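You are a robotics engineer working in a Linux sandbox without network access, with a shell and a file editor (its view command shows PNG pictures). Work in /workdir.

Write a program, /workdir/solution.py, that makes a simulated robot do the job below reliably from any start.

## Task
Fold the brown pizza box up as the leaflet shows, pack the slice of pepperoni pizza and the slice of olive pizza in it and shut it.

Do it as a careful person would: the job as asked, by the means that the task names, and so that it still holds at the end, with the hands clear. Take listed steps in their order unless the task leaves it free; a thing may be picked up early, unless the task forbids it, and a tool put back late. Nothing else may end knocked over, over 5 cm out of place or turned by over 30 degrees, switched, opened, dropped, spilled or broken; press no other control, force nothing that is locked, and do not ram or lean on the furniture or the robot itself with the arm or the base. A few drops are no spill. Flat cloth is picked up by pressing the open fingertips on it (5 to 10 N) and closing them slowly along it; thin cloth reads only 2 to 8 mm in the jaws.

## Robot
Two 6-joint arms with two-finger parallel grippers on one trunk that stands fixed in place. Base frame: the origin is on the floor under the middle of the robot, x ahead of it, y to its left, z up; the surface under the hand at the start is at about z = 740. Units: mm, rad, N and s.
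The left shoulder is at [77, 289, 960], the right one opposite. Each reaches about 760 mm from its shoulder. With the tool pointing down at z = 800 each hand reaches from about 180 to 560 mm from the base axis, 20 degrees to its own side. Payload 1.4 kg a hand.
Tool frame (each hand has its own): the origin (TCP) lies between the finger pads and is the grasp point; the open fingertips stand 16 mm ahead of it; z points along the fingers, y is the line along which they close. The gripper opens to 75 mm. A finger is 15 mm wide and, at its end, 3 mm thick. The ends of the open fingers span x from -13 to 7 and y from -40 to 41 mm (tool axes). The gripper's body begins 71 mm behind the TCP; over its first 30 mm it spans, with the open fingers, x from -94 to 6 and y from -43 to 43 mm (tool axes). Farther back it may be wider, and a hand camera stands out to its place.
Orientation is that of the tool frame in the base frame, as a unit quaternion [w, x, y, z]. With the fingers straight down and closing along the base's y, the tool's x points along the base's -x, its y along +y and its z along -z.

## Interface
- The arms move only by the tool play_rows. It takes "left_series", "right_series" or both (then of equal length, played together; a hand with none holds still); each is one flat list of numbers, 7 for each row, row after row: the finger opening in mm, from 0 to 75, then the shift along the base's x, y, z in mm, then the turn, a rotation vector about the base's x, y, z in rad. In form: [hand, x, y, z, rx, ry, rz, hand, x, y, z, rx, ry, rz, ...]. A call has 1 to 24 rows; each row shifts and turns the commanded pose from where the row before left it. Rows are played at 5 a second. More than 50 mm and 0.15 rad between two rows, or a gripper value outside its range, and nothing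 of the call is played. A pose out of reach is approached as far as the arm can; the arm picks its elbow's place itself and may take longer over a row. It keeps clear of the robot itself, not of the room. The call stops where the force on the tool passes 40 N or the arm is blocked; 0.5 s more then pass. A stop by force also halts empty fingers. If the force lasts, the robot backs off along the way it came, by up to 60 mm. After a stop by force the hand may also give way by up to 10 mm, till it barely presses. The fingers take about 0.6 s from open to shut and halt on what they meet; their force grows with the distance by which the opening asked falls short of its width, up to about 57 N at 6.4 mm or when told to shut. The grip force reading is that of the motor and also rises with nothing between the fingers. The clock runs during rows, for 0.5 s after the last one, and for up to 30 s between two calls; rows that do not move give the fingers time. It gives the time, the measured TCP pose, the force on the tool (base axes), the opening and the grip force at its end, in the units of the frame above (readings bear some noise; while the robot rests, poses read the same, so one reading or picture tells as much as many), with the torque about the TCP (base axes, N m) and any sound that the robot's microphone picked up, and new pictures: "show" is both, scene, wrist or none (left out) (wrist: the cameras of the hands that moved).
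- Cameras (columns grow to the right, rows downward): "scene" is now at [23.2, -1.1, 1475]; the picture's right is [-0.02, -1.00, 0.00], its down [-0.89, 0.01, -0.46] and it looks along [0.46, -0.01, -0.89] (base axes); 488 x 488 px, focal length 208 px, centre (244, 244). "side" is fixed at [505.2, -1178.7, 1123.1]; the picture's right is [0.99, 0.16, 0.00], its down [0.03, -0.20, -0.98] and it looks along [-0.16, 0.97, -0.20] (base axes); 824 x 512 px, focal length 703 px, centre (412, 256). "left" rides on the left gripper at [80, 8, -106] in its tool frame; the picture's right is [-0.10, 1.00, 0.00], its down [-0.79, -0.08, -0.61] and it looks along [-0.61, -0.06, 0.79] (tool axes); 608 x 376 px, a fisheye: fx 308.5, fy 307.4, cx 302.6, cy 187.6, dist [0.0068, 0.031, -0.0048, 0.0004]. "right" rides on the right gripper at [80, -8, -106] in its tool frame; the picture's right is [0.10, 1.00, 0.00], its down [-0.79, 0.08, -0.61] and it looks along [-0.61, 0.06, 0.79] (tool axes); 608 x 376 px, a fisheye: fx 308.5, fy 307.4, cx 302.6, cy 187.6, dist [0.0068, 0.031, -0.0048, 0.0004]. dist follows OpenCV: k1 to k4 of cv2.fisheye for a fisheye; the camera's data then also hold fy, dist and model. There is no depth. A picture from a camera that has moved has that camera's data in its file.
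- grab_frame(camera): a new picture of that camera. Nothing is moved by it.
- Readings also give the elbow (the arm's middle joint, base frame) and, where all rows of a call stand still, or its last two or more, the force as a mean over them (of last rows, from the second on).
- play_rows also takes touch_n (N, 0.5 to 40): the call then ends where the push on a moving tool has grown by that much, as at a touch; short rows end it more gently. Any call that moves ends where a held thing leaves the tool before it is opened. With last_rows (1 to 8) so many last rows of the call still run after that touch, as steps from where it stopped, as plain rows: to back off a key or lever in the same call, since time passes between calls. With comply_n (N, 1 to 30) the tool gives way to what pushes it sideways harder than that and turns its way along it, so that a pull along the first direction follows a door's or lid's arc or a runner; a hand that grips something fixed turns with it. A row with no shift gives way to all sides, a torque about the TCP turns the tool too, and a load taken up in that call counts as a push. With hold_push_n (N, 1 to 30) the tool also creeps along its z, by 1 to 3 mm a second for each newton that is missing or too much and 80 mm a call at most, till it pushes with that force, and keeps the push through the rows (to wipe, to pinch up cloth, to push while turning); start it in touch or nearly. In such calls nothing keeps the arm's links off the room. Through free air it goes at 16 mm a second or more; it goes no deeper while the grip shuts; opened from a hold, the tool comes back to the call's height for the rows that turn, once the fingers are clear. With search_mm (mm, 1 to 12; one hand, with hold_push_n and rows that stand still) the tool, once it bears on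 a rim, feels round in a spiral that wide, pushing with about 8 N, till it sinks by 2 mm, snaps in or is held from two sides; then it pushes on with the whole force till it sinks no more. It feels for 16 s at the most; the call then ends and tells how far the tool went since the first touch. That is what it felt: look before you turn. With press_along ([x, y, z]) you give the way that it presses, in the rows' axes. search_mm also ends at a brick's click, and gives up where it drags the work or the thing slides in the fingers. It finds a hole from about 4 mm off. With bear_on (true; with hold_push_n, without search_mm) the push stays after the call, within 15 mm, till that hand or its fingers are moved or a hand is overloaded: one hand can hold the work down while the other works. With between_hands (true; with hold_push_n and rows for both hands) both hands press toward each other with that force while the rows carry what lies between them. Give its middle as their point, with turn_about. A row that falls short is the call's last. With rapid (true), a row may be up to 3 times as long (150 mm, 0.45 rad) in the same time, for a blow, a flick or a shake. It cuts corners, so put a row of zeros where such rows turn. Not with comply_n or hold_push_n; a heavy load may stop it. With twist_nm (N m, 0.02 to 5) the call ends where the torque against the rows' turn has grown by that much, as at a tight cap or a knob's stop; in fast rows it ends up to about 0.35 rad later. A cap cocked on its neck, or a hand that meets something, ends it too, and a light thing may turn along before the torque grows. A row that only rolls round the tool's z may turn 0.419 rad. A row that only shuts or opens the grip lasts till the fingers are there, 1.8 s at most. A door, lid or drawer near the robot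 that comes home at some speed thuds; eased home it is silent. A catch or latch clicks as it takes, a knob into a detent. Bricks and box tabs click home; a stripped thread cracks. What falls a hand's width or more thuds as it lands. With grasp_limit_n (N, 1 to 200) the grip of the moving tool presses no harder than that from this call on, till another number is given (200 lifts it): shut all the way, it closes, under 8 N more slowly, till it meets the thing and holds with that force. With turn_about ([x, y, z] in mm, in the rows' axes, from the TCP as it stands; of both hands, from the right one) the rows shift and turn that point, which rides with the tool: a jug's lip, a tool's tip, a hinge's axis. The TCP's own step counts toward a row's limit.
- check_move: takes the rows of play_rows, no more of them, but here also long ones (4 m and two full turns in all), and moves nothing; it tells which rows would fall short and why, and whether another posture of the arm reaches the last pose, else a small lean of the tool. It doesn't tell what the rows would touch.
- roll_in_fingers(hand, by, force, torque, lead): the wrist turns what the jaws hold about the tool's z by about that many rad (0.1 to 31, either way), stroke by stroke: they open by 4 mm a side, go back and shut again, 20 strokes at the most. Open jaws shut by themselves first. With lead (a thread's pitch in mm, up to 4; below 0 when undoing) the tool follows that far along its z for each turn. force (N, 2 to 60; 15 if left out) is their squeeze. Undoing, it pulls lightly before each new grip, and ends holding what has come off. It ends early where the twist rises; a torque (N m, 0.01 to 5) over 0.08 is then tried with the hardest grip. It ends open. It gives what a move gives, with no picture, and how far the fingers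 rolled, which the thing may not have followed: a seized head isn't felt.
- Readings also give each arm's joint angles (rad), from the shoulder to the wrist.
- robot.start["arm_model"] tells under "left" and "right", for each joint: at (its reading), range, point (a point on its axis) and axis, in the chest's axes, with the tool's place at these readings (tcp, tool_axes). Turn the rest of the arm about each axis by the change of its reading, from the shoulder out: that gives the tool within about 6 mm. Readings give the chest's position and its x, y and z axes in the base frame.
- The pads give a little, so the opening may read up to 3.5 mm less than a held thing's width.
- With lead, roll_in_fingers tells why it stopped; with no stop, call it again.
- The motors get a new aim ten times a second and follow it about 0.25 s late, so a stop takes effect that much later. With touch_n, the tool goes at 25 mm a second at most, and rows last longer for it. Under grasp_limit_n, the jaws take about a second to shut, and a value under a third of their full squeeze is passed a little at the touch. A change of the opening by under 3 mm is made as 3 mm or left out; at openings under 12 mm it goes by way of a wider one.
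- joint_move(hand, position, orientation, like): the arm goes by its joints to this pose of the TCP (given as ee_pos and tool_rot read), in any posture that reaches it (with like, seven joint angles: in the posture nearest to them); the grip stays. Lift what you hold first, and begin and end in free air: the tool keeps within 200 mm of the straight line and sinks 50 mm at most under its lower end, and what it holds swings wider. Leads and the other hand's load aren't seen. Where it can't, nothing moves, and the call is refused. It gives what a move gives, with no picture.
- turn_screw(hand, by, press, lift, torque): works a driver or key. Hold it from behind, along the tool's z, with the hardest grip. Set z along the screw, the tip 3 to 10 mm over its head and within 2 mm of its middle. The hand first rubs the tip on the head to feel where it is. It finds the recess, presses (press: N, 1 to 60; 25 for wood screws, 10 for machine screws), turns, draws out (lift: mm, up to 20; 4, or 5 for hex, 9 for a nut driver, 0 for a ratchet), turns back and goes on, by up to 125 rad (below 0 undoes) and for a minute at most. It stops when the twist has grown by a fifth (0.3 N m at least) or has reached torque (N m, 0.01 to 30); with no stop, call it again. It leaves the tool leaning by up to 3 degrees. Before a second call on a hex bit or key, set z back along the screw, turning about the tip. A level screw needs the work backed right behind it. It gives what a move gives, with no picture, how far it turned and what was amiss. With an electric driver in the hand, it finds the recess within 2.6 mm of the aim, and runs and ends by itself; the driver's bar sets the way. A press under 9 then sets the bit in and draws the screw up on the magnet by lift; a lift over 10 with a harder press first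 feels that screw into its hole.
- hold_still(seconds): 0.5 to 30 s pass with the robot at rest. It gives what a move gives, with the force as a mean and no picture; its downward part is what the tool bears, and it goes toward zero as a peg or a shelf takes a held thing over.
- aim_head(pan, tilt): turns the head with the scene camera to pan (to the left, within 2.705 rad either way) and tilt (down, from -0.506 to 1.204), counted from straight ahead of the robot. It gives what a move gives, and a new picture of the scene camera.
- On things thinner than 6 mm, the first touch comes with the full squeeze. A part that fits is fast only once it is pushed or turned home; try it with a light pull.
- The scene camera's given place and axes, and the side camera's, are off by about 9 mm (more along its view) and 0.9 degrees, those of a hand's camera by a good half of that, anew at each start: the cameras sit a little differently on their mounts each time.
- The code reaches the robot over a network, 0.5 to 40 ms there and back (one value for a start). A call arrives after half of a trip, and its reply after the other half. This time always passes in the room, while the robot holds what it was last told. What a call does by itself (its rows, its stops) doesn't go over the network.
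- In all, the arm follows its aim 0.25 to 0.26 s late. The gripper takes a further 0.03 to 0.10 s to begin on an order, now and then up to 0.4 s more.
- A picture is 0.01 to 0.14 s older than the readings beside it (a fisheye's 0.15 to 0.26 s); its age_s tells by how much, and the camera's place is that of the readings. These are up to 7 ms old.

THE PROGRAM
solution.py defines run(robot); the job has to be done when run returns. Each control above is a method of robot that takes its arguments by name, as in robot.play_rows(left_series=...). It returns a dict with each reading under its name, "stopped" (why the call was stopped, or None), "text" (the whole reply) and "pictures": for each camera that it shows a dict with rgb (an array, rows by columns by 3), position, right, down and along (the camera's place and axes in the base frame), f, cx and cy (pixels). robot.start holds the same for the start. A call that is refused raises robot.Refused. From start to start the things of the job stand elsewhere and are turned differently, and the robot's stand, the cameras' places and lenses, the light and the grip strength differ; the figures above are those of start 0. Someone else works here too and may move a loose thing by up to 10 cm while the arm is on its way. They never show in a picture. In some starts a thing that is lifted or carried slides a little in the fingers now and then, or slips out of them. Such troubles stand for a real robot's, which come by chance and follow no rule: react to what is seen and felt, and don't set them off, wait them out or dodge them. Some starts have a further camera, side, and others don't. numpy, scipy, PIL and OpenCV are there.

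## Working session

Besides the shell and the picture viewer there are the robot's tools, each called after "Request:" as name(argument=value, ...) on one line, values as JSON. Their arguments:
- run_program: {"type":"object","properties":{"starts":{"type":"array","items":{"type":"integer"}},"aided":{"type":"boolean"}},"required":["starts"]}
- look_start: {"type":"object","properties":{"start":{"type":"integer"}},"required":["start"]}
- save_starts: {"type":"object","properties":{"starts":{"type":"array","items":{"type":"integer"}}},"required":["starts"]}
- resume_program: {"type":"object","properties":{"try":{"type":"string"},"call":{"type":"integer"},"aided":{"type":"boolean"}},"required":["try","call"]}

Start 0 reads:
clock: 0.0
left_ee_pos: [311.8, 112.6, 950.3]
left_tool_rot: [-0.002, 0.007, 1.0, -0.005]
left_force: [-0.3, 0.0, -0.1]
left_wrist_torque: [-0.02, 0.02, -0.02]
left_width: 75.1
left_grip_force: 0.0
left_joint angles: [0.56, 0.302, 0.0, 1.595, 1.243, 1.56, 0.548]
left_elbow: [142.9, 247.7, 1212.1]
right_ee_pos: [356.8, -159.8, 950.2]
right_tool_rot: [-0.007, -0.006, 1.0, 0.004]
right_force: [0.7, -0.4, 0.7]
right_wrist_torque: [0.03, 0.02, 0.01]
right_width: 75.1
right_grip_force: 0.0
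right_joint angles: [0.386, 0.386, 0.0, 1.484, 1.283, 1.557, 0.374]
right_elbow: [170.1, -255.1, 1205.1]
chest position: [-0.0, -0.0, 959.8]
chest axes: [[1.0, 0.0, 0.0], [0.0, 1.0, 0.0], [0.0, 0.0, 1.0]]
head pan, tilt: [-0.016, 1.096]
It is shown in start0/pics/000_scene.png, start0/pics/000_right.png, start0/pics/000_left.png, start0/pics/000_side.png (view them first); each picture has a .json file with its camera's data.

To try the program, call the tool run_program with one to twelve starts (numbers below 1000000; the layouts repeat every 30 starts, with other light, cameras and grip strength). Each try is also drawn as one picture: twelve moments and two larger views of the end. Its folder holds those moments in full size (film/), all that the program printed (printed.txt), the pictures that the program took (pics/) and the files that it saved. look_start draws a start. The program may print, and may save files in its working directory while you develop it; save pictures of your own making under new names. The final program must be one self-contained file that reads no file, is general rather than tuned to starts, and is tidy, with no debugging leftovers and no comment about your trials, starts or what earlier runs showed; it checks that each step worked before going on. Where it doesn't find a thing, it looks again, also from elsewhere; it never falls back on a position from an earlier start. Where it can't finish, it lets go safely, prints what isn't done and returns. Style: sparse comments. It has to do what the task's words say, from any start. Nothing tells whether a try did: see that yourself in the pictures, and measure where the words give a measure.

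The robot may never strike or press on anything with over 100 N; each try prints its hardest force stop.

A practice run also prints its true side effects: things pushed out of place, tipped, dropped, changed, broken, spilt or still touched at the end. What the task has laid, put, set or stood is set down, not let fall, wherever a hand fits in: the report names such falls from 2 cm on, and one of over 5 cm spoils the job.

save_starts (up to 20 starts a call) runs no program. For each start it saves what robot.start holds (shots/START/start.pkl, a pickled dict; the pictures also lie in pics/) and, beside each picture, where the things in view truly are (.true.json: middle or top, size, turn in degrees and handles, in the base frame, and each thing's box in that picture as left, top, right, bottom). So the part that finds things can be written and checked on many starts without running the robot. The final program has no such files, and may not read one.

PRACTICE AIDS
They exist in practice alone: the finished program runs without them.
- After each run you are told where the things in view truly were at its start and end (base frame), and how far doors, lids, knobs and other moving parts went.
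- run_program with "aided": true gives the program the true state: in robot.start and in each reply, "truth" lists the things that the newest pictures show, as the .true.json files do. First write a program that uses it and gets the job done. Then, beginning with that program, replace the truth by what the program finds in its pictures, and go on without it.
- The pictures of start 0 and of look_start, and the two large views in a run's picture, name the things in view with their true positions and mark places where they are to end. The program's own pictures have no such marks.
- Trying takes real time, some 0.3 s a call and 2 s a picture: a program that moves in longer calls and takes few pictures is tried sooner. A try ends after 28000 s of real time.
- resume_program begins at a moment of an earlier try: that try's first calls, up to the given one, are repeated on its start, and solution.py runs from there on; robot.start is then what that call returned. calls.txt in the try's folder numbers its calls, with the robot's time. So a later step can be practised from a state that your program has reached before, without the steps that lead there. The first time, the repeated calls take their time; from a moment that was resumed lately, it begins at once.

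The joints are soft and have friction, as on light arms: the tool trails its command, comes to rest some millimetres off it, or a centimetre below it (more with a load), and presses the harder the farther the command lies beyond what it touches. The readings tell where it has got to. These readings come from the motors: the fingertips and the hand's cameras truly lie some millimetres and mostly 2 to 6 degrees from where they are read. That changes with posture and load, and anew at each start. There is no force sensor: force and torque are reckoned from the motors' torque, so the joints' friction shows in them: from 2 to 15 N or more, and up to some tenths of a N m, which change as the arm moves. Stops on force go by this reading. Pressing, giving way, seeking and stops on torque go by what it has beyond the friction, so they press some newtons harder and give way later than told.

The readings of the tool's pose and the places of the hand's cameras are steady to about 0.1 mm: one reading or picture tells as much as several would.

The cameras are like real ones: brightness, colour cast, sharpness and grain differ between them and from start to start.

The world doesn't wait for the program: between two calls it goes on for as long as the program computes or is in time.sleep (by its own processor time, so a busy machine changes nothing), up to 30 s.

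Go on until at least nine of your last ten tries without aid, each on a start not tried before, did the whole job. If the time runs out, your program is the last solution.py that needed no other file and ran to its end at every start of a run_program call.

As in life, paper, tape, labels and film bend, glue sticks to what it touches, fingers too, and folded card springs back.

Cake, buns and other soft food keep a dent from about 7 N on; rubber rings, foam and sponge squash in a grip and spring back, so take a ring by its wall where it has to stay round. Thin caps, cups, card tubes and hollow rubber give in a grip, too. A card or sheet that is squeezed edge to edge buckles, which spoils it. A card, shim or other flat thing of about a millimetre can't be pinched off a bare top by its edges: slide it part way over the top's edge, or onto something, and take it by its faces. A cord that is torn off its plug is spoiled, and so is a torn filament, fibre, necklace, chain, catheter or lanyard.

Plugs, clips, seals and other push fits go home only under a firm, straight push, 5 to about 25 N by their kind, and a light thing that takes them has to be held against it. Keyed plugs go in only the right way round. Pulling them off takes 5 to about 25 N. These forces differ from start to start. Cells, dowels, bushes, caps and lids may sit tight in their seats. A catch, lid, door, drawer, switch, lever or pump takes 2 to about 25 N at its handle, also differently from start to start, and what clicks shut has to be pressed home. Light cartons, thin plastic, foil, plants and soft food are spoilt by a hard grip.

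```bash
cd /workdir && ls -laR . | head -50 && cat start0/pics/*.json && nproc && free -g && python3 -V
```

```text
.:
total 16
drwxr-xr-x  4 agent agent 4096 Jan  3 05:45 .
drwxr-xr-x 22 root  root  4096 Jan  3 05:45 ..
drwxr-xr-x  2 agent agent 4096 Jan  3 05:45 pics
drwxr-xr-x  3 agent agent 4096 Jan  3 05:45 start0

./pics:
total 8
drwxr-xr-x 2 agent agent 4096 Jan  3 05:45 .
drwxr-xr-x 4 agent agent 4096 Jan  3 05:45 ..

./start0:
total 12
drwxr-xr-x 3 agent agent 4096 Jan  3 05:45 .
drwxr-xr-x 4 agent agent 4096 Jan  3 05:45 ..
drwxr-xr-x 2 agent agent 4096 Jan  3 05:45 pics

./start0/pics:
total 1728
drwxr-xr-x 2 agent agent   4096 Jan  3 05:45 .
drwxr-xr-x 3 agent agent   4096 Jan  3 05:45 ..
-rw-r--r-- 1 agent agent    271 Jan  1  1970 000_left.json
-rw-r--r-- 1 agent agent 341553 Jan  1  1970 000_left.png
-rw-r--r-- 1 agent agent    271 Jan  1  1970 000_right.json
-rw-r--r-- 1 agent agent 338445 Jan  1  1970 000_right.png
-rw-r--r-- 1 agent agent    194 Jan  1  1970 000_scene.json
-rw-r--r-- 1 agent agent 390014 Jan  1  1970 000_scene.png
-rw-r--r-- 1 agent agent    196 Jan  1  1970 000_side.json
-rw-r--r-- 1 agent agent 665538 Jan  1  1970 000_side.png
{"position": [233.5, 122.5, 1056.7], "right": [0.111, 0.9937, -0.0121], "down": [0.7892, -0.0808, 0.6088], "along": [0.604, -0.0772, -0.7933], "f": 308.5, "cx": 302.6, "cy": 187.6, "fy": 307.4, "dist": [0.0068, 0.031, -0.0048, 0.0004], "model": "fisheye", "age_s": 0.202}{"position": [278.1, -168.9, 1057.8], "right": [-0.1098, 0.9939, 0.0097], "down": [0.7952, 0.082, 0.6008], "along": [0.5963, 0.0737, -0.7994], "f": 308.5, "cx": 302.6, "cy": 187.6, "fy": 307.4, "dist": [0.0068, 0.031, -0.0048, 0.0004], "model": "fisheye", "age_s": 0.212}{"position": [23.2, -1.1, 1475.0], "right": [-0.0165, -0.9999, 0.0], "down":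 [-0.8895, 0.0147, -0.4567], "along": [0.4567, -0.0075, -0.8896], "f": 208.3, "cx": 244.0, "cy": 244.0, "age_s": 0.05}{"position": [505.2, -1178.7, 1123.1], "right": [0.9873, 0.1591, 0.0], "down": [0.0325, -0.2015, -0.9789], "along": [-0.1557, 0.9665, -0.2041], "f": 703.4, "cx": 412.0, "cy": 256.0, "age_s": 0.08}2
               total        used        free      shared  buff/cache   available
Mem:               3           0           3           0           0           3
Swap:              0           0           0
Python 3.13.15
```

View /workdir/start0/pics/000_scene.png

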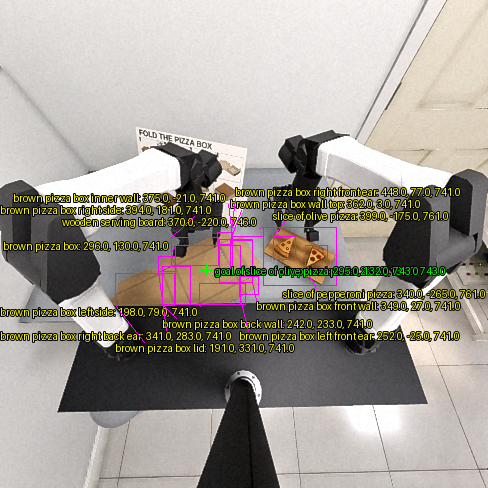

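View /workdir/start0/pics/000_right.png

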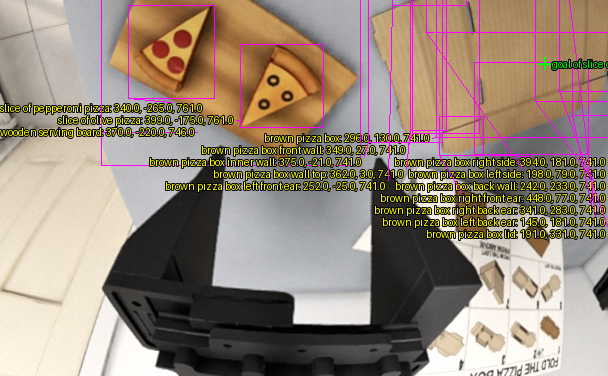

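View /workdir/start0/pics/000_left.png

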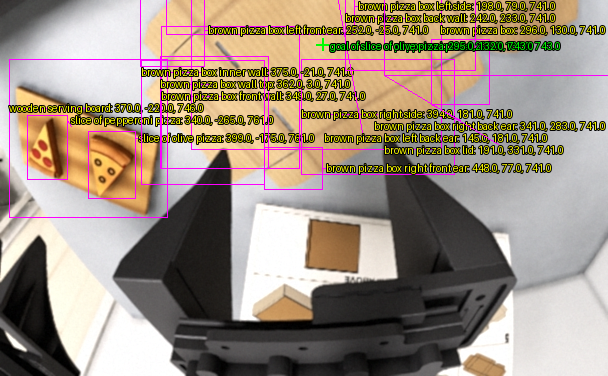

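View /workdir/start0/pics/000_side.png

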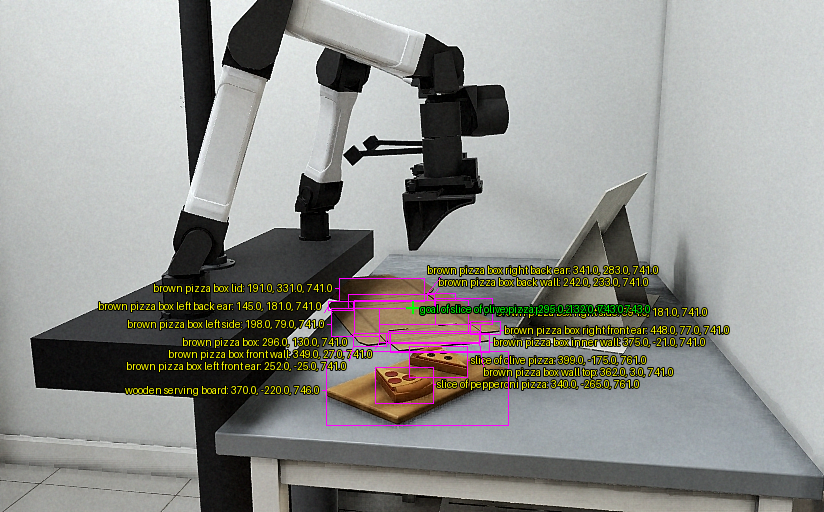

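Request:
save_starts(starts=[0,1,2,3,4,5,6,7,8,9,10,11,12,13,14,15,16,17,18,19])

```text
shots/0: start.pkl, pics/000_scene.true.json, pics/000_right.true.json, pics/000_left.true.json, pics/000_side.true.json
shots/1: start.pkl, pics/000_scene.true.json, pics/000_right.true.json, pics/000_left.true.json, pics/000_side.true.json
shots/2: start.pkl, pics/000_scene.true.json, pics/000_right.true.json, pics/000_left.true.json, pics/000_side.true.json
shots/3: start.pkl, pics/000_scene.true.json, pics/000_right.true.json, pics/000_left.true.json, pics/000_side.true.json
shots/4: start.pkl, pics/000_scene.true.json, pics/000_right.true.json, pics/000_left.true.json, pics/000_side.true.json
shots/5: start.pkl, pics/000_scene.true.json, pics/000_right.true.json, pics/000_left.true.json, pics/000_side.true.json
shots/6: start.pkl, pics/000_scene.true.json, pics/000_right.true.json, pics/000_left.true.json, pics/000_side.true.json
shots/7: start.pkl, pics/000_scene.true.json, pics/000_right.true.json, pics/000_left.true.json, pics/000_side.true.json
shots/8: start.pkl, pics/000_scene.true.json, pics/000_right.true.json, pics/000_left.true.json, pics/000_side.true.json
shots/9: start.pkl, pics/000_scene.true.json, pics/000_right.true.json, pics/000_left.true.json, pics/000_side.true.json
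shots/10: start.pkl, pics/000_scene.true.json, pics/000_right.true.json, pics/000_left.true.json, pics/000_side.true.json
shots/11: start.pkl, pics/000_scene.true.json, pics/000_right.true.json, pics/000_left.true.json, pics/000_side.true.json
shots/12: start.pkl, pics/000_scene.true.json, pics/000_right.true.json, pics/000_left.true.json, pics/000_side.true.json
shots/13: start.pkl, pics/000_scene.true.json, pics/000_right.true.json, pics/000_left.true.json, pics/000_side.true.json
shots/14: start.pkl, pics/000_scene.true.json, pics/000_right.true.json, pics/000_left.true.json, pics/000_side.true.json
shots/15: start.pkl, pics/000_scene.true.json, pics/000_right.true.json, pics/000_left.true.json, pics/000_side.true.json
shots/16: start.pkl, pics/000_scene.true.json, pics/000_right.true.json, pics/000_left.true.json, pics/000_side.true.json
shots/17: start.pkl, pics/000_scene.true.json, pics/000_right.true.json, pics/000_left.true.json, pics/000_side.true.json
shots/18: start.pkl, pics/000_scene.true.json, pics/000_right.true.json, pics/000_left.true.json, pics/000_side.true.json
shots/19: start.pkl, pics/000_scene.true.json, pics/000_right.true.json, pics/000_left.true.json, pics/000_side.true.json
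```

Request:
save_starts(starts=[20,21,22,23,24,25,26,27,28,29])

```text
shots/20: start.pkl, pics/000_scene.true.json, pics/000_right.true.json, pics/000_left.true.json, pics/000_side.true.json
shots/21: start.pkl, pics/000_scene.true.json, pics/000_right.true.json, pics/000_left.true.json, pics/000_side.true.json
shots/22: start.pkl, pics/000_scene.true.json, pics/000_right.true.json, pics/000_left.true.json, pics/000_side.true.json
shots/23: start.pkl, pics/000_scene.true.json, pics/000_right.true.json, pics/000_left.true.json, pics/000_side.true.json
shots/24: start.pkl, pics/000_scene.true.json, pics/000_right.true.json, pics/000_left.true.json, pics/000_side.true.json
shots/25: start.pkl, pics/000_scene.true.json, pics/000_right.true.json, pics/000_left.true.json, pics/000_side.true.json
shots/26: start.pkl, pics/000_scene.true.json, pics/000_right.true.json, pics/000_left.true.json, pics/000_side.true.json
shots/27: start.pkl, pics/000_scene.true.json, pics/000_right.true.json, pics/000_left.true.json, pics/000_side.true.json
shots/28: start.pkl, pics/000_scene.true.json, pics/000_right.true.json, pics/000_left.true.json, pics/000_side.true.json
shots/29: start.pkl, pics/000_scene.true.json, pics/000_right.true.json, pics/000_left.true.json, pics/000_side.true.json
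```

```bash
cd /workdir && ls shots/0 shots/0/pics && cat shots/0/pics/000_scene.true.json && python3 -c "
import pickle
d=pickle.load(open('shots/0/start.pkl','rb'))
for k,v in d.items():
    if k=='pictures':
        for c,p in v.items():
            print(c,{a:(b if a!='rgb' else b.shape) for a,b in p.items()})
    else: print(k,repr(v))
"; pip list 2>/dev/null
```

```text
shots/0:
pics
start.pkl

shots/0/pics:
000_left.json
000_left.png
000_left.true.json
000_right.json
000_right.png
000_right.true.json
000_scene.json
000_scene.png
000_scene.true.json
000_side.json
000_side.png
000_side.true.json
{"time_s": 0.0, "things": [{"name": "brown pizza box", "centre": [296.0, 130.0, 741.0], "size": [173.0, 183.0, 3.0], "yaw": 28.0, "tilt": 0, "foot_top_z": [740.0, 743.0], "box": [175, 245, 240, 304]}, {"name": "slice of pepperoni pizza", "centre": [340.0, -265.0, 761.0], "size": [65.0, 99.0, 18.0], "yaw": -134.0, "tilt": 0, "foot_top_z": [752.0, 770.0], "box": [305, 245, 327, 268]}, {"name": "brown pizza box inside", "top": [295.0, 132.0, 743.0], "size": [146.0, 146.0], "yaw": 28.0}, {"name": "slice of olive pizza", "centre": [399.0, -175.0, 761.0], "size": [65.0, 99.0, 18.0], "yaw": 48.0, "tilt": 0, "foot_top_z": [752.0, 770.0], "box": [273, 236, 295, 259]}, {"name": "wooden serving board", "centre": [370.0, -220.0, 746.0], "size": [140.0, 240.0, 12.0], "yaw": -34.0, "tilt": 0, "foot_top_z": [740.0, 752.0], "box": [263, 227, 336, 285]}, {"name": "brown pizza box front wall", "centre": [349.0, 27.0, 741.0], "moves": "turns", "axis": [-0.89, -0.46, 0.0], "pivot": [338.0, 49.0, 741.0], "now": -0.0, "shut_open": [90.0, 0.0], "box": [219, 239, 252, 282]}, {"name": "brown pizza box right side", "centre": [394.0, 181.0, 741.0], "moves": "turns", "axis": [0.46, -0.89, 0.0], "pivot":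 [373.0, 170.0, 741.0], "now": 0.0, "shut_open": [90.0, 0.0], "box": [171, 237, 218, 265]}, {"name": "brown pizza box left side", "centre": [198.0, 79.0, 741.0], "moves": "turns", "axis": [-0.46, 0.89, 0.0], "pivot": [219.0, 90.0, 741.0], "now": 0.0, "shut_open": [90.0, 0.0], "box": [199, 283, 245, 304]}, {"name": "brown pizza box wall top", "centre": [362.0, 3.0, 741.0], "moves": "turns", "axis": [-0.89, -0.46, 0.0], "pivot": [360.0, 6.0, 741.0], "now": -0.0, "shut_open": [90.0, 0.0], "box": [230, 240, 252, 275]}, {"name": "brown pizza box inner wall", "centre": [375.0, -21.0, 741.0], "handles": [[382.0, -35.0, 741.0]], "moves": "turns", "axis": [-0.89, -0.46, 0.0], "pivot": [364.0, 0.0, 741.0], "now": 0.0, "shut_open": [90.0, 0.0], "box": [232, 236, 263, 275]}, {"name": "brown pizza box back wall", "centre": [242.0, 233.0, 741.0], "moves": "turns", "axis": [0.89, 0.46, 0.0], "pivot": [254.0, 211.0, 741.0], "now": -0.0, "shut_open": [90.0, 0.0], "box": [162, 266, 190, 304]}, {"name": "brown pizza box right front ear", "centre": [448.0, 77.0, 741.0], "handles": [[455.0, 55.0, 741.0]], "moves": "turns", "axis": [-0.89, -0.46, 0.0], "pivot": [435.0, 103.0, 741.0], "now": -0.0, "shut_open": [90.0, 0.0], "box": [217, 232, 231, 244]}, {"name": "brown pizza box left front ear", "centre": [252.0, -25.0, 741.0], "handles": [[271.0, -41.0, 741.0]], "moves": "turns", "axis": [-0.89, -0.46, 0.0], "pivot": [238.0, 1.0, 741.0], "now": -0.0, "shut_open": [90.0, 0.0], "box": [239, 276, 258, 294]}, {"name": "brown pizza box right back ear", "centre": [341.0, 283.0, 741.0], "handles": [[327.0, 300.0, 741.0]], "moves": "turns", "axis": [0.89, 0.46, 0.0], "pivot": [354.0, 260.0, 741.0], "now": 0.0, "shut_open": [90.0, 0.0], "box": [158, 256, 175, 271]}, {"name": "brown pizza box left back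 ear", "centre": [145.0, 181.0, 741.0], "handles": [[144.0, 204.0, 741.0]], "moves": "turns", "axis": [0.89, 0.46, 0.0], "pivot": [157.0, 157.0, 741.0], "now": 0.0, "shut_open": [90.0, 0.0]}, {"name": "brown pizza box lid", "centre": [191.0, 331.0, 741.0], "moves": "turns", "axis": [0.89, 0.46, 0.0], "pivot": [231.0, 254.0, 741.0], "now": -0.0, "shut_open": [90.0, 0.0], "box": [115, 273, 174, 305]}]}stopped None
text 'clock: 0.0\nleft_ee_pos: [311.8, 112.6, 950.3]\nleft_tool_rot: [-0.002, 0.007, 1.0, -0.005]\nleft_force: [-0.3, 0.0, -0.1]\nleft_wrist_torque: [-0.02, 0.02, -0.02]\nleft_width: 75.1\nleft_grip_force: 0.0\nleft_joint angles: [0.56, 0.302, 0.0, 1.595, 1.243, 1.56, 0.548]\nleft_elbow: [142.9, 247.7, 1212.1]\nright_ee_pos: [356.8, -159.8, 950.2]\nright_tool_rot: [-0.007, -0.006, 1.0, 0.004]\nright_force: [0.7, -0.4, 0.7]\nright_wrist_torque: [0.03, 0.02, 0.01]\nright_width: 75.1\nright_grip_force: 0.0\nright_joint angles: [0.386, 0.386, 0.0, 1.484, 1.283, 1.557, 0.374]\nright_elbow: [170.1, -255.1, 1205.1]\nchest position: [-0.0, -0.0, 959.8]\nchest axes: [[1.0, 0.0, 0.0], [0.0, 1.0, 0.0], [0.0, 0.0, 1.0]]\nhead pan, tilt: [-0.016, 1.096]'
clock 0.0
left_ee_pos [311.8, 112.6, 950.3]
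left_tool_rot [-0.002, 0.007, 1.0, -0.005]
left_force [-0.3, 0.0, -0.1]
left_wrist_torque [-0.02, 0.02, -0.02]
left_width 75.1
left_grip_force 0.0
left_joint angles [0.56, 0.302, 0.0, 1.595, 1.243, 1.56, 0.548]
left_elbow [142.9, 247.7, 1212.1]
right_ee_pos [356.8, -159.8, 950.2]
right_tool_rot [-0.007, -0.006, 1.0, 0.004]
right_force [0.7, -0.4, 0.7]
right_wrist_torque [0.03, 0.02, 0.01]
right_width 75.1
right_grip_force 0.0
right_joint angles [0.386, 0.386, 0.0, 1.484, 1.283, 1.557, 0.374]
right_elbow [170.1, -255.1, 1205.1]
chest position [-0.0, -0.0, 959.8]
chest axes [[1.0, 0.0, 0.0], [0.0, 1.0, 0.0], [0.0, 0.0, 1.0]]
head pan, tilt [-0.016, 1.096]
scene {'position': array([ 2.320e+01, -1.100e+00,  1.475e+03]), 'right': array([-0.0165, -0.9999,  0.    ]), 'down': array([-0.8895,  0.0147, -0.4567]), 'along': array([ 0.4567, -0.0075, -0.8896]), 'f': 208.3, 'cx': 244.0, 'cy': 244.0, 'age_s': 0.05, 'rgb': (488, 488, 3)}
right {'position': array([ 278.1, -168.9, 1057.8]), 'right': array([-0.1098,  0.9939,  0.0097]), 'down': array([0.7952, 0.082 , 0.6008]), 'along': array([ 0.5963,  0.0737, -0.7994]), 'f': 308.5, 'cx': 302.6, 'cy': 187.6, 'fy': 307.4, 'dist': array([ 0.0068,  0.031 , -0.0048,  0.0004]), 'model': 'fisheye', 'age_s': 0.212, 'rgb': (376, 608, 3)}
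left {'position': array([ 233.5,  122.5, 1056.7]), 'right': array([ 0.111 ,  0.9937, -0.0121]), 'down': array([ 0.7892, -0.0808,  0.6088]), 'along': array([ 0.604 , -0.0772, -0.7933]), 'f': 308.5, 'cx': 302.6, 'cy': 187.6, 'fy': 307.4, 'dist': array([ 0.0068,  0.031 , -0.0048,  0.0004]), 'model': 'fisheye', 'age_s': 0.202, 'rgb': (376, 608, 3)}
side {'position': array([  505.2, -1178.7,  1123.1]), 'right': array([0.9873, 0.1591, 0.    ]), 'down': array([ 0.0325, -0.2015, -0.9789]), 'along': array([-0.1557,  0.9665, -0.2041]), 'f': 703.4, 'cx': 412.0, 'cy': 256.0, 'age_s': 0.08, 'rgb': (512, 824, 3)}
arm_model {'left': {'at': [0.56112, 0.30159, 0.0, 1.59506, 1.24215, 1.55945, 0.54734], 'range': [[-2.58309, 3.01942], [-1.53589, 2.05949], [0.0, 0.0], [0.03491, 3.05433], [-1.53589, 1.53589], [0.03491, 3.10669], [-2.05949, 2.05949]], 'point': [[60.0, 300.0, -40.9], [76.9, 289.3, 0.0], [76.9, 289.3, 0.0], [143.3, 247.6, 252.1], [356.1, 113.9, 230.5], [389.7, 92.8, 156.6], [356.1, 113.4, 121.2]], 'axis': [[0.0, 0.0, -1.0], [0.5321, 0.8467, 0.0], [0.0, 0.0, 0.0], [0.5321, 0.8467, 0.0], [0.5321, 0.8467, 0.0], [0.8467, -0.5321, 0.0026], [0.0038, 0.011, 0.9999]], 'slides': [False, False, False, False, False, False, False], 'tcp': [311.7, 112.6, -9.7], 'tool_axes': [[-0.9999, 0.0138, 0.0036], [0.0138, 0.9998, -0.011], [-0.0038, -0.011, -0.9999]]}, 'right': {'at': [0.38589, 0.38519, 0.0, 1.48318, 1.28282, 1.55753, 0.37385], 'range': [[-2.58309, 3.01942], [-1.53589, 2.05949], [0.0, 0.0], [0.03491, 3.05433], [-1.53589, 1.53589], [0.03491, 3.10669], [-2.05949, 2.05949]], 'point': [[60.0, -300.0, -40.9], [78.5, -292.4, 0.0], [78.5, -292.4, 0.0], [170.4, -255.1, 244.7], [403.7, -160.3, 230.2], [439.7, -145.7, 155.8], [402.6, -160.3, 120.9]], 'axis': [[0.0, 0.0, 1.0], [-0.3764, 0.9264, 0.0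], [0.0, 0.0, 0.0], [-0.3764, 0.9264, 0.0], [-0.3764, 0.9264, 0.0], [-0.9264, -0.3764, 0.0095], [-0.0138, 0.0087, -0.9999]], 'slides': [False, False, False, False, False, False, False], 'tcp': [356.8, -159.7, -9.5], 'tool_axes': [[-0.9998, -0.0121, 0.0137], [-0.012, 0.9999, 0.0089], [-0.0138, 0.0087, -0.9999]]}}
```

```bash
cd /workdir && mkdir -p dev && cat > dev/lay.py <<'E'
import json,glob,pickle,numpy as np
from PIL import Image
for s in range(30):
    T={}
    for f in glob.glob(f'shots/{s}/pics/*.true.json'):
        for t in json.load(open(f))['things']: T[t['name']]=t
    d=pickle.load(open(f'shots/{s}/start.pkl','rb'))
    o=f'{s} '
    for n in T:
        t=T[n]
        if 'size' in t: o+=f"| {n.split()[-2][:3]}{n.split()[-1][:3]} {[int(x) for x in t.get('centre',t.get('top'))]} {[int(x) for x in t['size']]} {t['yaw']:.0f}"
    print(o, list(d['pictures']), d['chest position'], d['left_ee_pos'], d['right_ee_pos'])
ims=[Image.open(f'shots/{s}/pics/000_scene.png').crop((60,100,428,400)) for s in range(30)]
for k in range(2):
    W=Image.new('RGB',(368*5,300*3))
    for i in range(15): W.paste(ims[k*15+i],(368*(i%5),300*(i//5)))
    W.save(f'dev/all{k}.png')
E
python3 dev/lay.py; python3 -c "import cv2,scipy,numpy;print(cv2.__version__,scipy.__version__,numpy.__version__)"; python3 -c "import matplotlib"; python3 -c "import mujoco"
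```

```text
0 | pizbox [296, 130, 741] [173, 183, 3] 28| peppiz [340, -265, 761] [65, 99, 18] -134| boxins [295, 132, 743] [146, 146] 28| olipiz [399, -175, 761] [65, 99, 18] 48| serboa [370, -220, 746] [140, 240, 12] -34 ['scene', 'right', 'left', 'side'] [-0.0, -0.0, 959.8] [311.8, 112.6, 950.3] [356.8, -159.8, 950.2]
1 | pizbox [390, 182, 741] [173, 183, 3] 36| peppiz [536, -94, 761] [65, 99, 18] 62| boxins [389, 183, 743] [146, 146] 36| olipiz [505, -196, 761] [65, 99, 18] -116 ['scene', 'right', 'left', 'side'] [-0.1, -0.0, 960.1] [306.1, 126.0, 970.6] [269.1, -454.6, 969.8]
2 | pizbox [449, 195, 741] [173, 183, 3] 1| peppiz [573, -222, 761] [65, 99, 18] -144| boxins [449, 196, 743] [146, 146] 1| olipiz [647, -145, 761] [65, 99, 18] 38 ['scene', 'right', 'left', 'side'] [0.0, 0.1, 960.0] [321.8, 525.5, 950.2] [265.3, -460.6, 1000.1]
3 | pizbox [422, 230, 741] [173, 183, 3] -5| peppiz [421, -167, 761] [65, 99, 18] -48| boxins [422, 232, 743] [146, 146] -5| olipiz [337, -101, 761] [65, 99, 18] 134| serboa [379, -134, 746] [140, 240, 12] 52 ['scene', 'right', 'left', 'side'] [0.2, 0.0, 959.8] [325.7, 221.8, 974.6] [268.0, -35.4, 949.9]
4 | pizbox [374, 93, 741] [173, 183, 3] -25| peppiz [311, -330, 761] [65, 99, 18] -107| boxins [375, 95, 743] [146, 146] -25| olipiz [323, -224, 761] [65, 99, 18] 75| serboa [317, -277, 746] [140, 240, 12] -7 ['scene', 'right', 'left', 'side'] [-0.0, 0.2, 960.1] [322.8, 73.8, 951.4] [330.8, -214.3, 989.8]
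5 | pizbox [442, 63, 741] [173, 183, 3] -17| peppiz [369, -365, 761] [65, 99, 18] -105| boxins [443, 64, 743] [146, 146] -17| olipiz [377, -258, 761] [65, 99, 18] 77| serboa [373, -312, 746] [140, 240, 12] -5 ['scene', 'right', 'left', 'side'] [-0.0, 0.2, 960.0] [299.1, 397.7, 974.7] [318.0, -232.7, 1017.9]
6 | pizbox [370, 222, 741] [173, 183, 3] 8| peppiz [453, -179, 761] [65, 99, 18] -95| boxins [370, 224, 743] [146, 146] 8| olipiz [442, -73, 761] [65, 99, 18] 87 ['scene', 'right', 'left', 'side'] [0.1, 0.0, 960.1] [319.4, 231.3, 950.8] [280.4, -437.7, 996.4]
7 | pizbox [349, 91, 741] [173, 183, 3] -29| peppiz [314, -228, 761] [65, 99, 18] 155| boxins [350, 92, 743] [146, 146] -29| olipiz [417, -255, 761] [65, 99, 18] -23| serboa [365, -241, 746] [140, 240, 12] -105 ['scene', 'right', 'left', 'side'] [0.0, 0.1, 960.1] [322.9, 71.6, 953.2] [328.9, -215.5, 950.3]
8 | pizbox [273, 264, 741] [173, 183, 3] 13| peppiz [411, -168, 761] [65, 99, 18] -115| boxins [272, 266, 743] [146, 146] 13| olipiz [438, -64, 761] [65, 99, 18] 67| boxlea [651, 271, 873] [420, 193, 265] -94 ['scene', 'right', 'left', 'side'] [-0.1, -0.0, 960.0] [354.3, 304.8, 949.4] [386.8, -427.8, 939.7]
9 | pizbox [314, 79, 741] [173, 183, 3] 11| peppiz [350, -206, 761] [65, 99, 18] 20| boxins [314, 81, 743] [146, 146] 11| olipiz [258, -261, 761] [65, 99, 18] -158| serboa [304, -234, 746] [140, 240, 12] 120 ['scene', 'right', 'left', 'side'] [-0.1, 0.1, 959.9] [260.7, 73.9, 1013.4] [335.5, -206.1, 976.7]
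10 | pizbox [375, 157, 741] [173, 183, 3] -15| peppiz [563, -225, 761] [65, 99, 18] -75| boxins [375, 159, 743] [146, 146] -15| olipiz [517, -128, 761] [65, 99, 18] 107 ['scene', 'right', 'left', 'side'] [0.1, -0.0, 960.0] [306.9, 132.4, 950.5] [271.4, -453.6, 947.9]
11 | pizbox [357, 203, 741] [173, 183, 3] -28| peppiz [405, -140, 761] [65, 99, 18] 128| boxins [358, 204, 743] [146, 146] -28| olipiz [486, -210, 761] [65, 99, 18] -50 ['scene', 'right', 'left', 'side'] [0.2, -0.1, 960.1] [339.7, 203.2, 951.8] [270.9, -456.8, 971.3]
12 | pizbox [303, 166, 741] [173, 183, 3] -33| peppiz [300, -140, 761] [65, 99, 18] -172| boxins [304, 167, 743] [146, 146] -33| olipiz [401, -106, 761] [65, 99, 18] 10| serboa [351, -123, 746] [140, 240, 12] -72 ['scene', 'right', 'left', 'side'] [-0.1, -0.1, 960.0] [294.8, 155.1, 1015.6] [316.1, -99.7, 949.9]
13 | pizbox [407, 174, 741] [173, 183, 3] 21| peppiz [371, -225, 761] [65, 99, 18] -85| boxins [406, 176, 743] [146, 146] 21| olipiz [342, -122, 761] [65, 99, 18] 97 ['scene', 'right', 'left', 'side'] [-0.1, -0.1, 959.9] [352.6, 175.0, 949.8] [277.6, -444.6, 1006.6]
14 | pizbox [345, 243, 741] [173, 183, 3] -6| peppiz [351, -73, 761] [65, 99, 18] 98| boxins [345, 245, 743] [146, 146] -6| olipiz [384, -175, 761] [65, 99, 18] -80| serboa [367, -124, 746] [140, 240, 12] -162 ['scene', 'right', 'left', 'side'] [-0.1, -0.1, 959.9] [299.4, 257.8, 983.2] [266.9, -56.9, 949.3]
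15 | pizbox [370, 255, 741] [173, 183, 3] 7| peppiz [356, -62, 761] [65, 99, 18] -170| boxins [370, 257, 743] [146, 146] 7| olipiz [456, -24, 761] [65, 99, 18] 12 ['scene', 'right', 'left', 'side'] [-0.1, -0.1, 960.1] [296.3, 260.3, 1013.3] [305.2, -387.1, 991.1]
16 | pizbox [448, 253, 741] [173, 183, 3] 43| peppiz [639, -82, 761] [65, 99, 18] 34| boxins [447, 254, 743] [146, 146] 43| olipiz [563, -157, 761] [65, 99, 18] -144 ['scene', 'right', 'left', 'side'] [0.2, -0.2, 960.0] [294.8, 557.8, 951.7] [352.4, -487.7, 951.6]
17 | pizbox [309, 186, 741] [173, 183, 3] -5| peppiz [401, -115, 761] [65, 99, 18] 65| boxins [309, 188, 743] [146, 146] -5| olipiz [374, -219, 761] [65, 99, 18] -113 ['scene', 'right', 'left', 'side'] [0.0, 0.1, 960.1] [299.3, 149.2, 980.6] [281.2, -432.4, 985.0]
18 | pizbox [485, 266, 741] [173, 183, 3] 3| peppiz [534, -118, 761] [65, 99, 18] 172| boxins [485, 268, 743] [146, 146] 3| olipiz [641, -112, 761] [65, 99, 18] -6 ['scene', 'right', 'left', 'side'] [0.0, -0.2, 960.0] [320.5, 235.1, 1023.8] [365.4, -462.2, 951.5]
19 | pizbox [492, 319, 741] [173, 183, 3] -15| peppiz [543, -137, 761] [65, 99, 18] -62| boxins [493, 320, 743] [146, 146] -15| olipiz [477, -53, 761] [65, 99, 18] 120| serboa [510, -95, 746] [140, 240, 12] 38 ['scene', 'right', 'left', 'side'] [-0.0, -0.1, 959.9] [224.8, 506.6, 1013.1] [293.1, -415.8, 949.2]
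20 | pizbox [428, 278, 741] [173, 183, 3] 24| peppiz [537, -174, 761] [65, 99, 18] -100| boxins [427, 279, 743] [146, 146] 24| olipiz [535, -67, 761] [65, 99, 18] 82 ['scene', 'right', 'left', 'side'] [0.1, -0.0, 960.0] [234.2, 492.3, 966.2] [358.5, -478.2, 951.9]
21 | pizbox [496, 246, 741] [173, 183, 3] -15| peppiz [424, -86, 761] [65, 99, 18] 162| boxins [497, 248, 743] [146, 146] -15| olipiz [530, -100, 761] [65, 99, 18] -16| serboa [476, -93, 746] [140, 240, 12] -98 ['scene', 'right', 'left', 'side'] [0.0, 0.1, 960.0] [222.2, 503.5, 1003.0] [291.1, -413.1, 978.4]
22 | pizbox [331, 124, 741] [173, 183, 3] 3| peppiz [505, -343, 761] [65, 99, 18] -105| boxins [330, 125, 743] [146, 146] 3| olipiz [513, -236, 761] [65, 99, 18] 77| serboa [509, -290, 746] [140, 240, 12] -5 ['scene', 'right', 'left', 'side'] [-0.1, 0.0, 960.1] [316.2, 98.1, 949.8] [371.3, -273.3, 949.5]
23 | pizbox [307, 163, 741] [173, 183, 3] -5| peppiz [392, -207, 761] [65, 99, 18] -150| boxins [307, 165, 743] [146, 146] -5| olipiz [474, -137, 761] [65, 99, 18] 32 ['scene', 'right', 'left', 'side'] [0.1, 0.1, 960.0] [339.9, 198.6, 950.2] [342.4, -501.1, 951.7]
24 | pizbox [340, 200, 741] [173, 183, 3] 7| peppiz [507, -149, 761] [65, 99, 18] -82| boxins [339, 201, 743] [146, 146] 7| olipiz [472, -47, 761] [65, 99, 18] 100 ['scene', 'right', 'left', 'side'] [-0.1, 0.0, 959.9] [281.6, 177.9, 1002.1] [348.7, -487.2, 952.6]
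25 | pizbox [401, 110, 741] [173, 183, 3] -9| peppiz [339, -191, 761] [65, 99, 18] 108| boxins [401, 112, 743] [146, 146] -9| olipiz [390, -285, 761] [65, 99, 18] -70| serboa [365, -238, 746] [140, 240, 12] -152 ['scene', 'right', 'left', 'side'] [-0.0, 0.1, 960.1] [360.4, 162.4, 950.9] [367.2, -224.6, 949.7]
26 | pizbox [371, 133, 741] [173, 183, 3] -3| peppiz [511, -207, 761] [65, 99, 18] -36| boxins [372, 135, 743] [146, 146] -3| olipiz [414, -161, 761] [65, 99, 18] 146 ['scene', 'right', 'left', 'side'] [0.0, 0.1, 960.1] [302.8, 142.1, 979.8] [312.1, -540.3, 954.6]
27 | pizbox [375, 116, 741] [173, 183, 3] 14| peppiz [649, -202, 761] [65, 99, 18] 0| boxins [375, 118, 743] [146, 146] 14| olipiz [544, -220, 761] [65, 99, 18] -178 ['scene', 'right', 'left', 'side'] [-0.0, 0.0, 960.0] [300.0, 150.5, 991.3] [259.2, -469.6, 993.2]
28 | pizbox [394, 239, 741] [173, 183, 3] 26| peppiz [422, -131, 761] [65, 99, 18] -159| boxins [394, 241, 743] [146, 146] 26| olipiz [513, -75, 761] [65, 99, 18] 23 ['scene', 'right', 'left', 'side'] [0.1, 0.2, 960.1] [329.1, 219.7, 980.5] [284.3, -428.8, 994.7]
29 | pizbox [416, 128, 741] [173, 183, 3] 34| peppiz [379, -212, 761] [65, 99, 18] 155| boxins [415, 129, 743] [146, 146] 34| olipiz [482, -239, 761] [65, 99, 18] -23| serboa [430, -225, 746] [140, 240, 12] -105 ['scene', 'right', 'left', 'side'] [-0.1, 0.0, 960.0] [277.9, 437.9, 972.5] [325.3, -221.3, 1008.2]
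4.12.0 1.16.1 2.3.5Traceback (most recent call last):
  File "<string>", line 1, in <module>
    import matplotlib
ModuleNotFoundError: No module named 'matplotlib'
```

View /workdir/dev/all0.png

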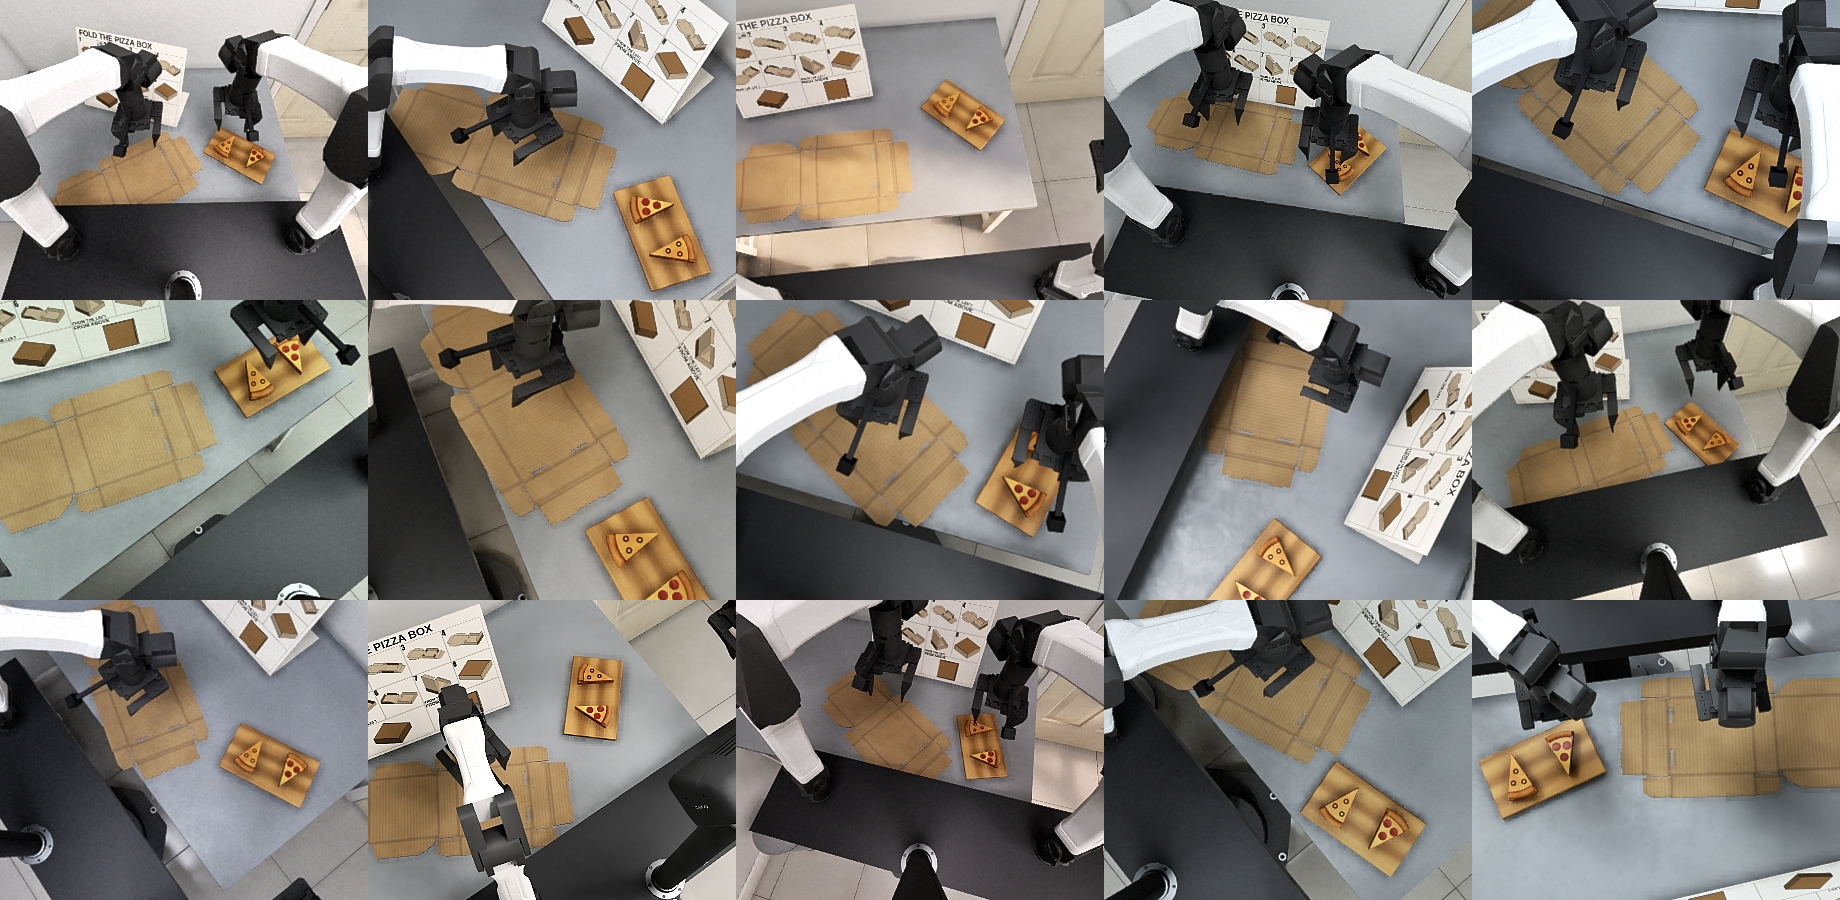

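```bash
cd /workdir && cat > dev/cams.py <<'E'
import json,glob,pickle,numpy as np
for s in range(30):
    d=pickle.load(open(f'shots/{s}/start.pkl','rb'))
    p=d['pictures']['scene']; q=d['pictures'].get('side'); l=d['pictures']['left']
    print(s,p['position'],p['along'],p['f'],p['rgb'].shape,p.get('model'),d.get('head pan, tilt'),'| side',q['position'],q['f'],'| left',l['f'],l['rgb'].shape,l.get('model'))
E
python3 dev/cams.py
```

```text
0 [ 2.320e+01 -1.100e+00  1.475e+03] [ 0.4567 -0.0075 -0.8896] 208.3 (488, 488, 3) None [-0.016, 1.096] | side [  505.2 -1178.7  1123.1] 703.4 | left 308.5 (376, 608, 3) fisheye
1 [  39.4 -404.1 2167. ] [ 0.2628  0.364  -0.8936] 670.4 (488, 488, 3) None None | side [ 512.  -968.9 1088.7] 703.4 | left 308.5 (376, 608, 3) fisheye
2 [  73.8    4.1 1823.7] [ 0.3786 -0.0369 -0.9248] 377.4 (488, 488, 3) None None | side [ 244.9 -899.7 1105.6] 703.4 | left 308.5 (376, 608, 3) fisheye
3 [  22.     9.2 1474.4] [ 0.4457  0.0601 -0.8932] 233.8 (488, 488, 3) None [0.134, 1.105] | side [ 529.5 -660.1 1145.1] 612.9 | left 308.5 (376, 608, 3) fisheye
4 [  86.3 -108.4 1818.5] [ 0.2132  0.0711 -0.9744] 544.5 (488, 488, 3) None None | side [  339.1 -1235.2  1248.7] 703.4 | left 308.5 (376, 608, 3) fisheye
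5 [ 135.7  147.1 1748.8] [ 0.2214 -0.1648 -0.9611] 463.9 (488, 488, 3) None None | side [  514.7 -1178.8  1266.4] 703.4 | left 308.5 (376, 608, 3) fisheye
6 [ 210.9 -209.2 1846.7] [ 0.1378  0.3198 -0.9374] 589.0 (488, 488, 3) None None | side [  38.5 -803.8 1205.6] 703.4 | left 308.5 (376, 608, 3) fisheye
7 [ 164.4  -34.8 1754.1] [ 0.1711  0.0497 -0.984 ] 481.0 (488, 488, 3) None None | side [  640.2 -1024.4  1360.1] 703.4 | left 308.5 (376, 608, 3) fisheye
8 [ 436.8  -50.2 2268.3] [-0.0695  0.1564 -0.9852] 670.4 (488, 488, 3) None None | side [-366.7 -909.9 2209.8] 703.4 | left 308.5 (376, 608, 3) fisheye
9 [  14.6  -13.7 1469.4] [ 0.3706 -0.0832 -0.9251] 222.7 (488, 488, 3) None [-0.22, 1.182] | side [  415.8 -1140.3  1088.6] 703.4 | left 308.5 (376, 608, 3) fisheye
10 [ 229.5 -205.5 1818.2] [ 0.1565  0.2083 -0.9655] 404.1 (488, 488, 3) None None | side [ 784.3 -801.7 1177.1] 703.4 | left 308.5 (376, 608, 3) fisheye
11 [ -72.2  316.9 2143.5] [ 0.3072 -0.2082 -0.9286] 579.5 (488, 488, 3) None None | side [ 433.6 -883.1 1244.8] 703.4 | left 308.5 (376, 608, 3) fisheye
12 [  14.9   15.5 1469.9] [ 0.3758  0.0955 -0.9218] 219.8 (488, 488, 3) None [0.25, 1.173] | side [ 566.1 -649.5 1057.9] 703.4 | left 308.5 (376, 608, 3) fisheye
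13 [ 275.2  -19.6 1882.4] [ 0.0581  0.0719 -0.9957] 514.6 (488, 488, 3) None None | side [  39.6 -795.4 1306.8] 703.4 | left 308.5 (376, 608, 3) fisheye
14 [ 698.5  114.4 2122.6] [-0.2624  0.0345 -0.9643] 663.3 (488, 488, 3) None None | side [ 102.  -636.9 1126.5] 688.9 | left 308.5 (376, 608, 3) fisheye
15 [  99.8 -186.7 1812.6] [ 0.2374  0.355  -0.9042] 541.9 (488, 488, 3) None None | side [  63.7 -806.4 1084.5] 703.4 | left 308.5 (376, 608, 3) fisheye
16 [ 516.7  -49.7 1967.8] [-0.0454  0.1961 -0.9795] 531.4 (488, 488, 3) None None | side [-381.3  666.2 1176. ] 636.5 | left 308.5 (376, 608, 3) fisheye
17 [  18.1   -4.9 1471. ] [ 0.4017 -0.0307 -0.9153] 187.3 (488, 488, 3) None [-0.077, 1.155] | side [ 530.2 -831.3 1221.1] 703.4 | left 308.5 (376, 608, 3) fisheye
18 [ 849.5  172.6 1843.2] [-0.3673  0.007  -0.9301] 534.2 (488, 488, 3) None None | side [ -10.5 -777.3 1178.4] 703.4 | left 308.5 (376, 608, 3) fisheye
19 [ 197.3  199.8 1898.4] [ 0.2428  0.0106 -0.97  ] 508.1 (488, 488, 3) None None | side [  68.6 -749.5 1251.6] 703.4 | left 308.5 (376, 608, 3) fisheye
20 [ 121.5   95.7 1926.8] [ 0.2497 -0.0755 -0.9654] 395.4 (488, 488, 3) None None | side [-230.9 -667.6 1303. ] 703.4 | left 308.5 (376, 608, 3) fisheye
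21 [  85.7   22.8 1829.5] [ 0.3574  0.0517 -0.9325] 365.3 (488, 488, 3) None None | side [ 624.6 -824.1 1184.8] 703.4 | left 308.5 (376, 608, 3) fisheye
22 [ 142.2 -251.3 1782.2] [ 0.2567  0.218  -0.9416] 463.0 (488, 488, 3) None None | side [  342.  -1161.   1410.8] 703.4 | left 308.5 (376, 608, 3) fisheye
23 [   5.3   40.5 1865.6] [ 0.3474  0.0485 -0.9365] 555.2 (488, 488, 3) None None | side [ 681.5 -923.7 1126.9] 703.4 | left 308.5 (376, 608, 3) fisheye
24 [  62.3 -217.9 1841.3] [ 0.313   0.3288 -0.891 ] 600.6 (488, 488, 3) None None | side [ 728.1 -821.5 1252.1] 703.4 | left 308.5 (376, 608, 3) fisheye
25 [ 276.6   35.7 1785.6] [ 0.0916  0.0438 -0.9948] 428.6 (488, 488, 3) None None | side [ -467.  -1158.6  1574.6] 703.4 | left 308.5 (376, 608, 3) fisheye
26 [ 115.5  -54.  1865.8] [ 0.2641  0.1063 -0.9586] 602.1 (488, 488, 3) None None | side [  95.2 -934.3 1161.7] 703.4 | left 308.5 (376, 608, 3) fisheye
27 [ 218.4    8.6 1872.4] [ 0.18   -0.0733 -0.9809] 422.3 (488, 488, 3) None None | side [ 447.4 -944.6 1135.6] 703.4 | left 308.5 (376, 608, 3) fisheye
28 [ 767.7  198.7 2239.2] [-0.2562 -0.0688 -0.9642] 570.1 (488, 488, 3) None None | side [ -459.3 -2582.8  1535.2] 703.4 | left 308.5 (376, 608, 3) fisheye
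29 [ 128.    86.3 1795.8] [ 0.2715  0.0193 -0.9622] 497.7 (488, 488, 3) None None | side [ 121.4 -749.1 1194.5] 703.4 | left 308.5 (376, 608, 3) fisheye
```

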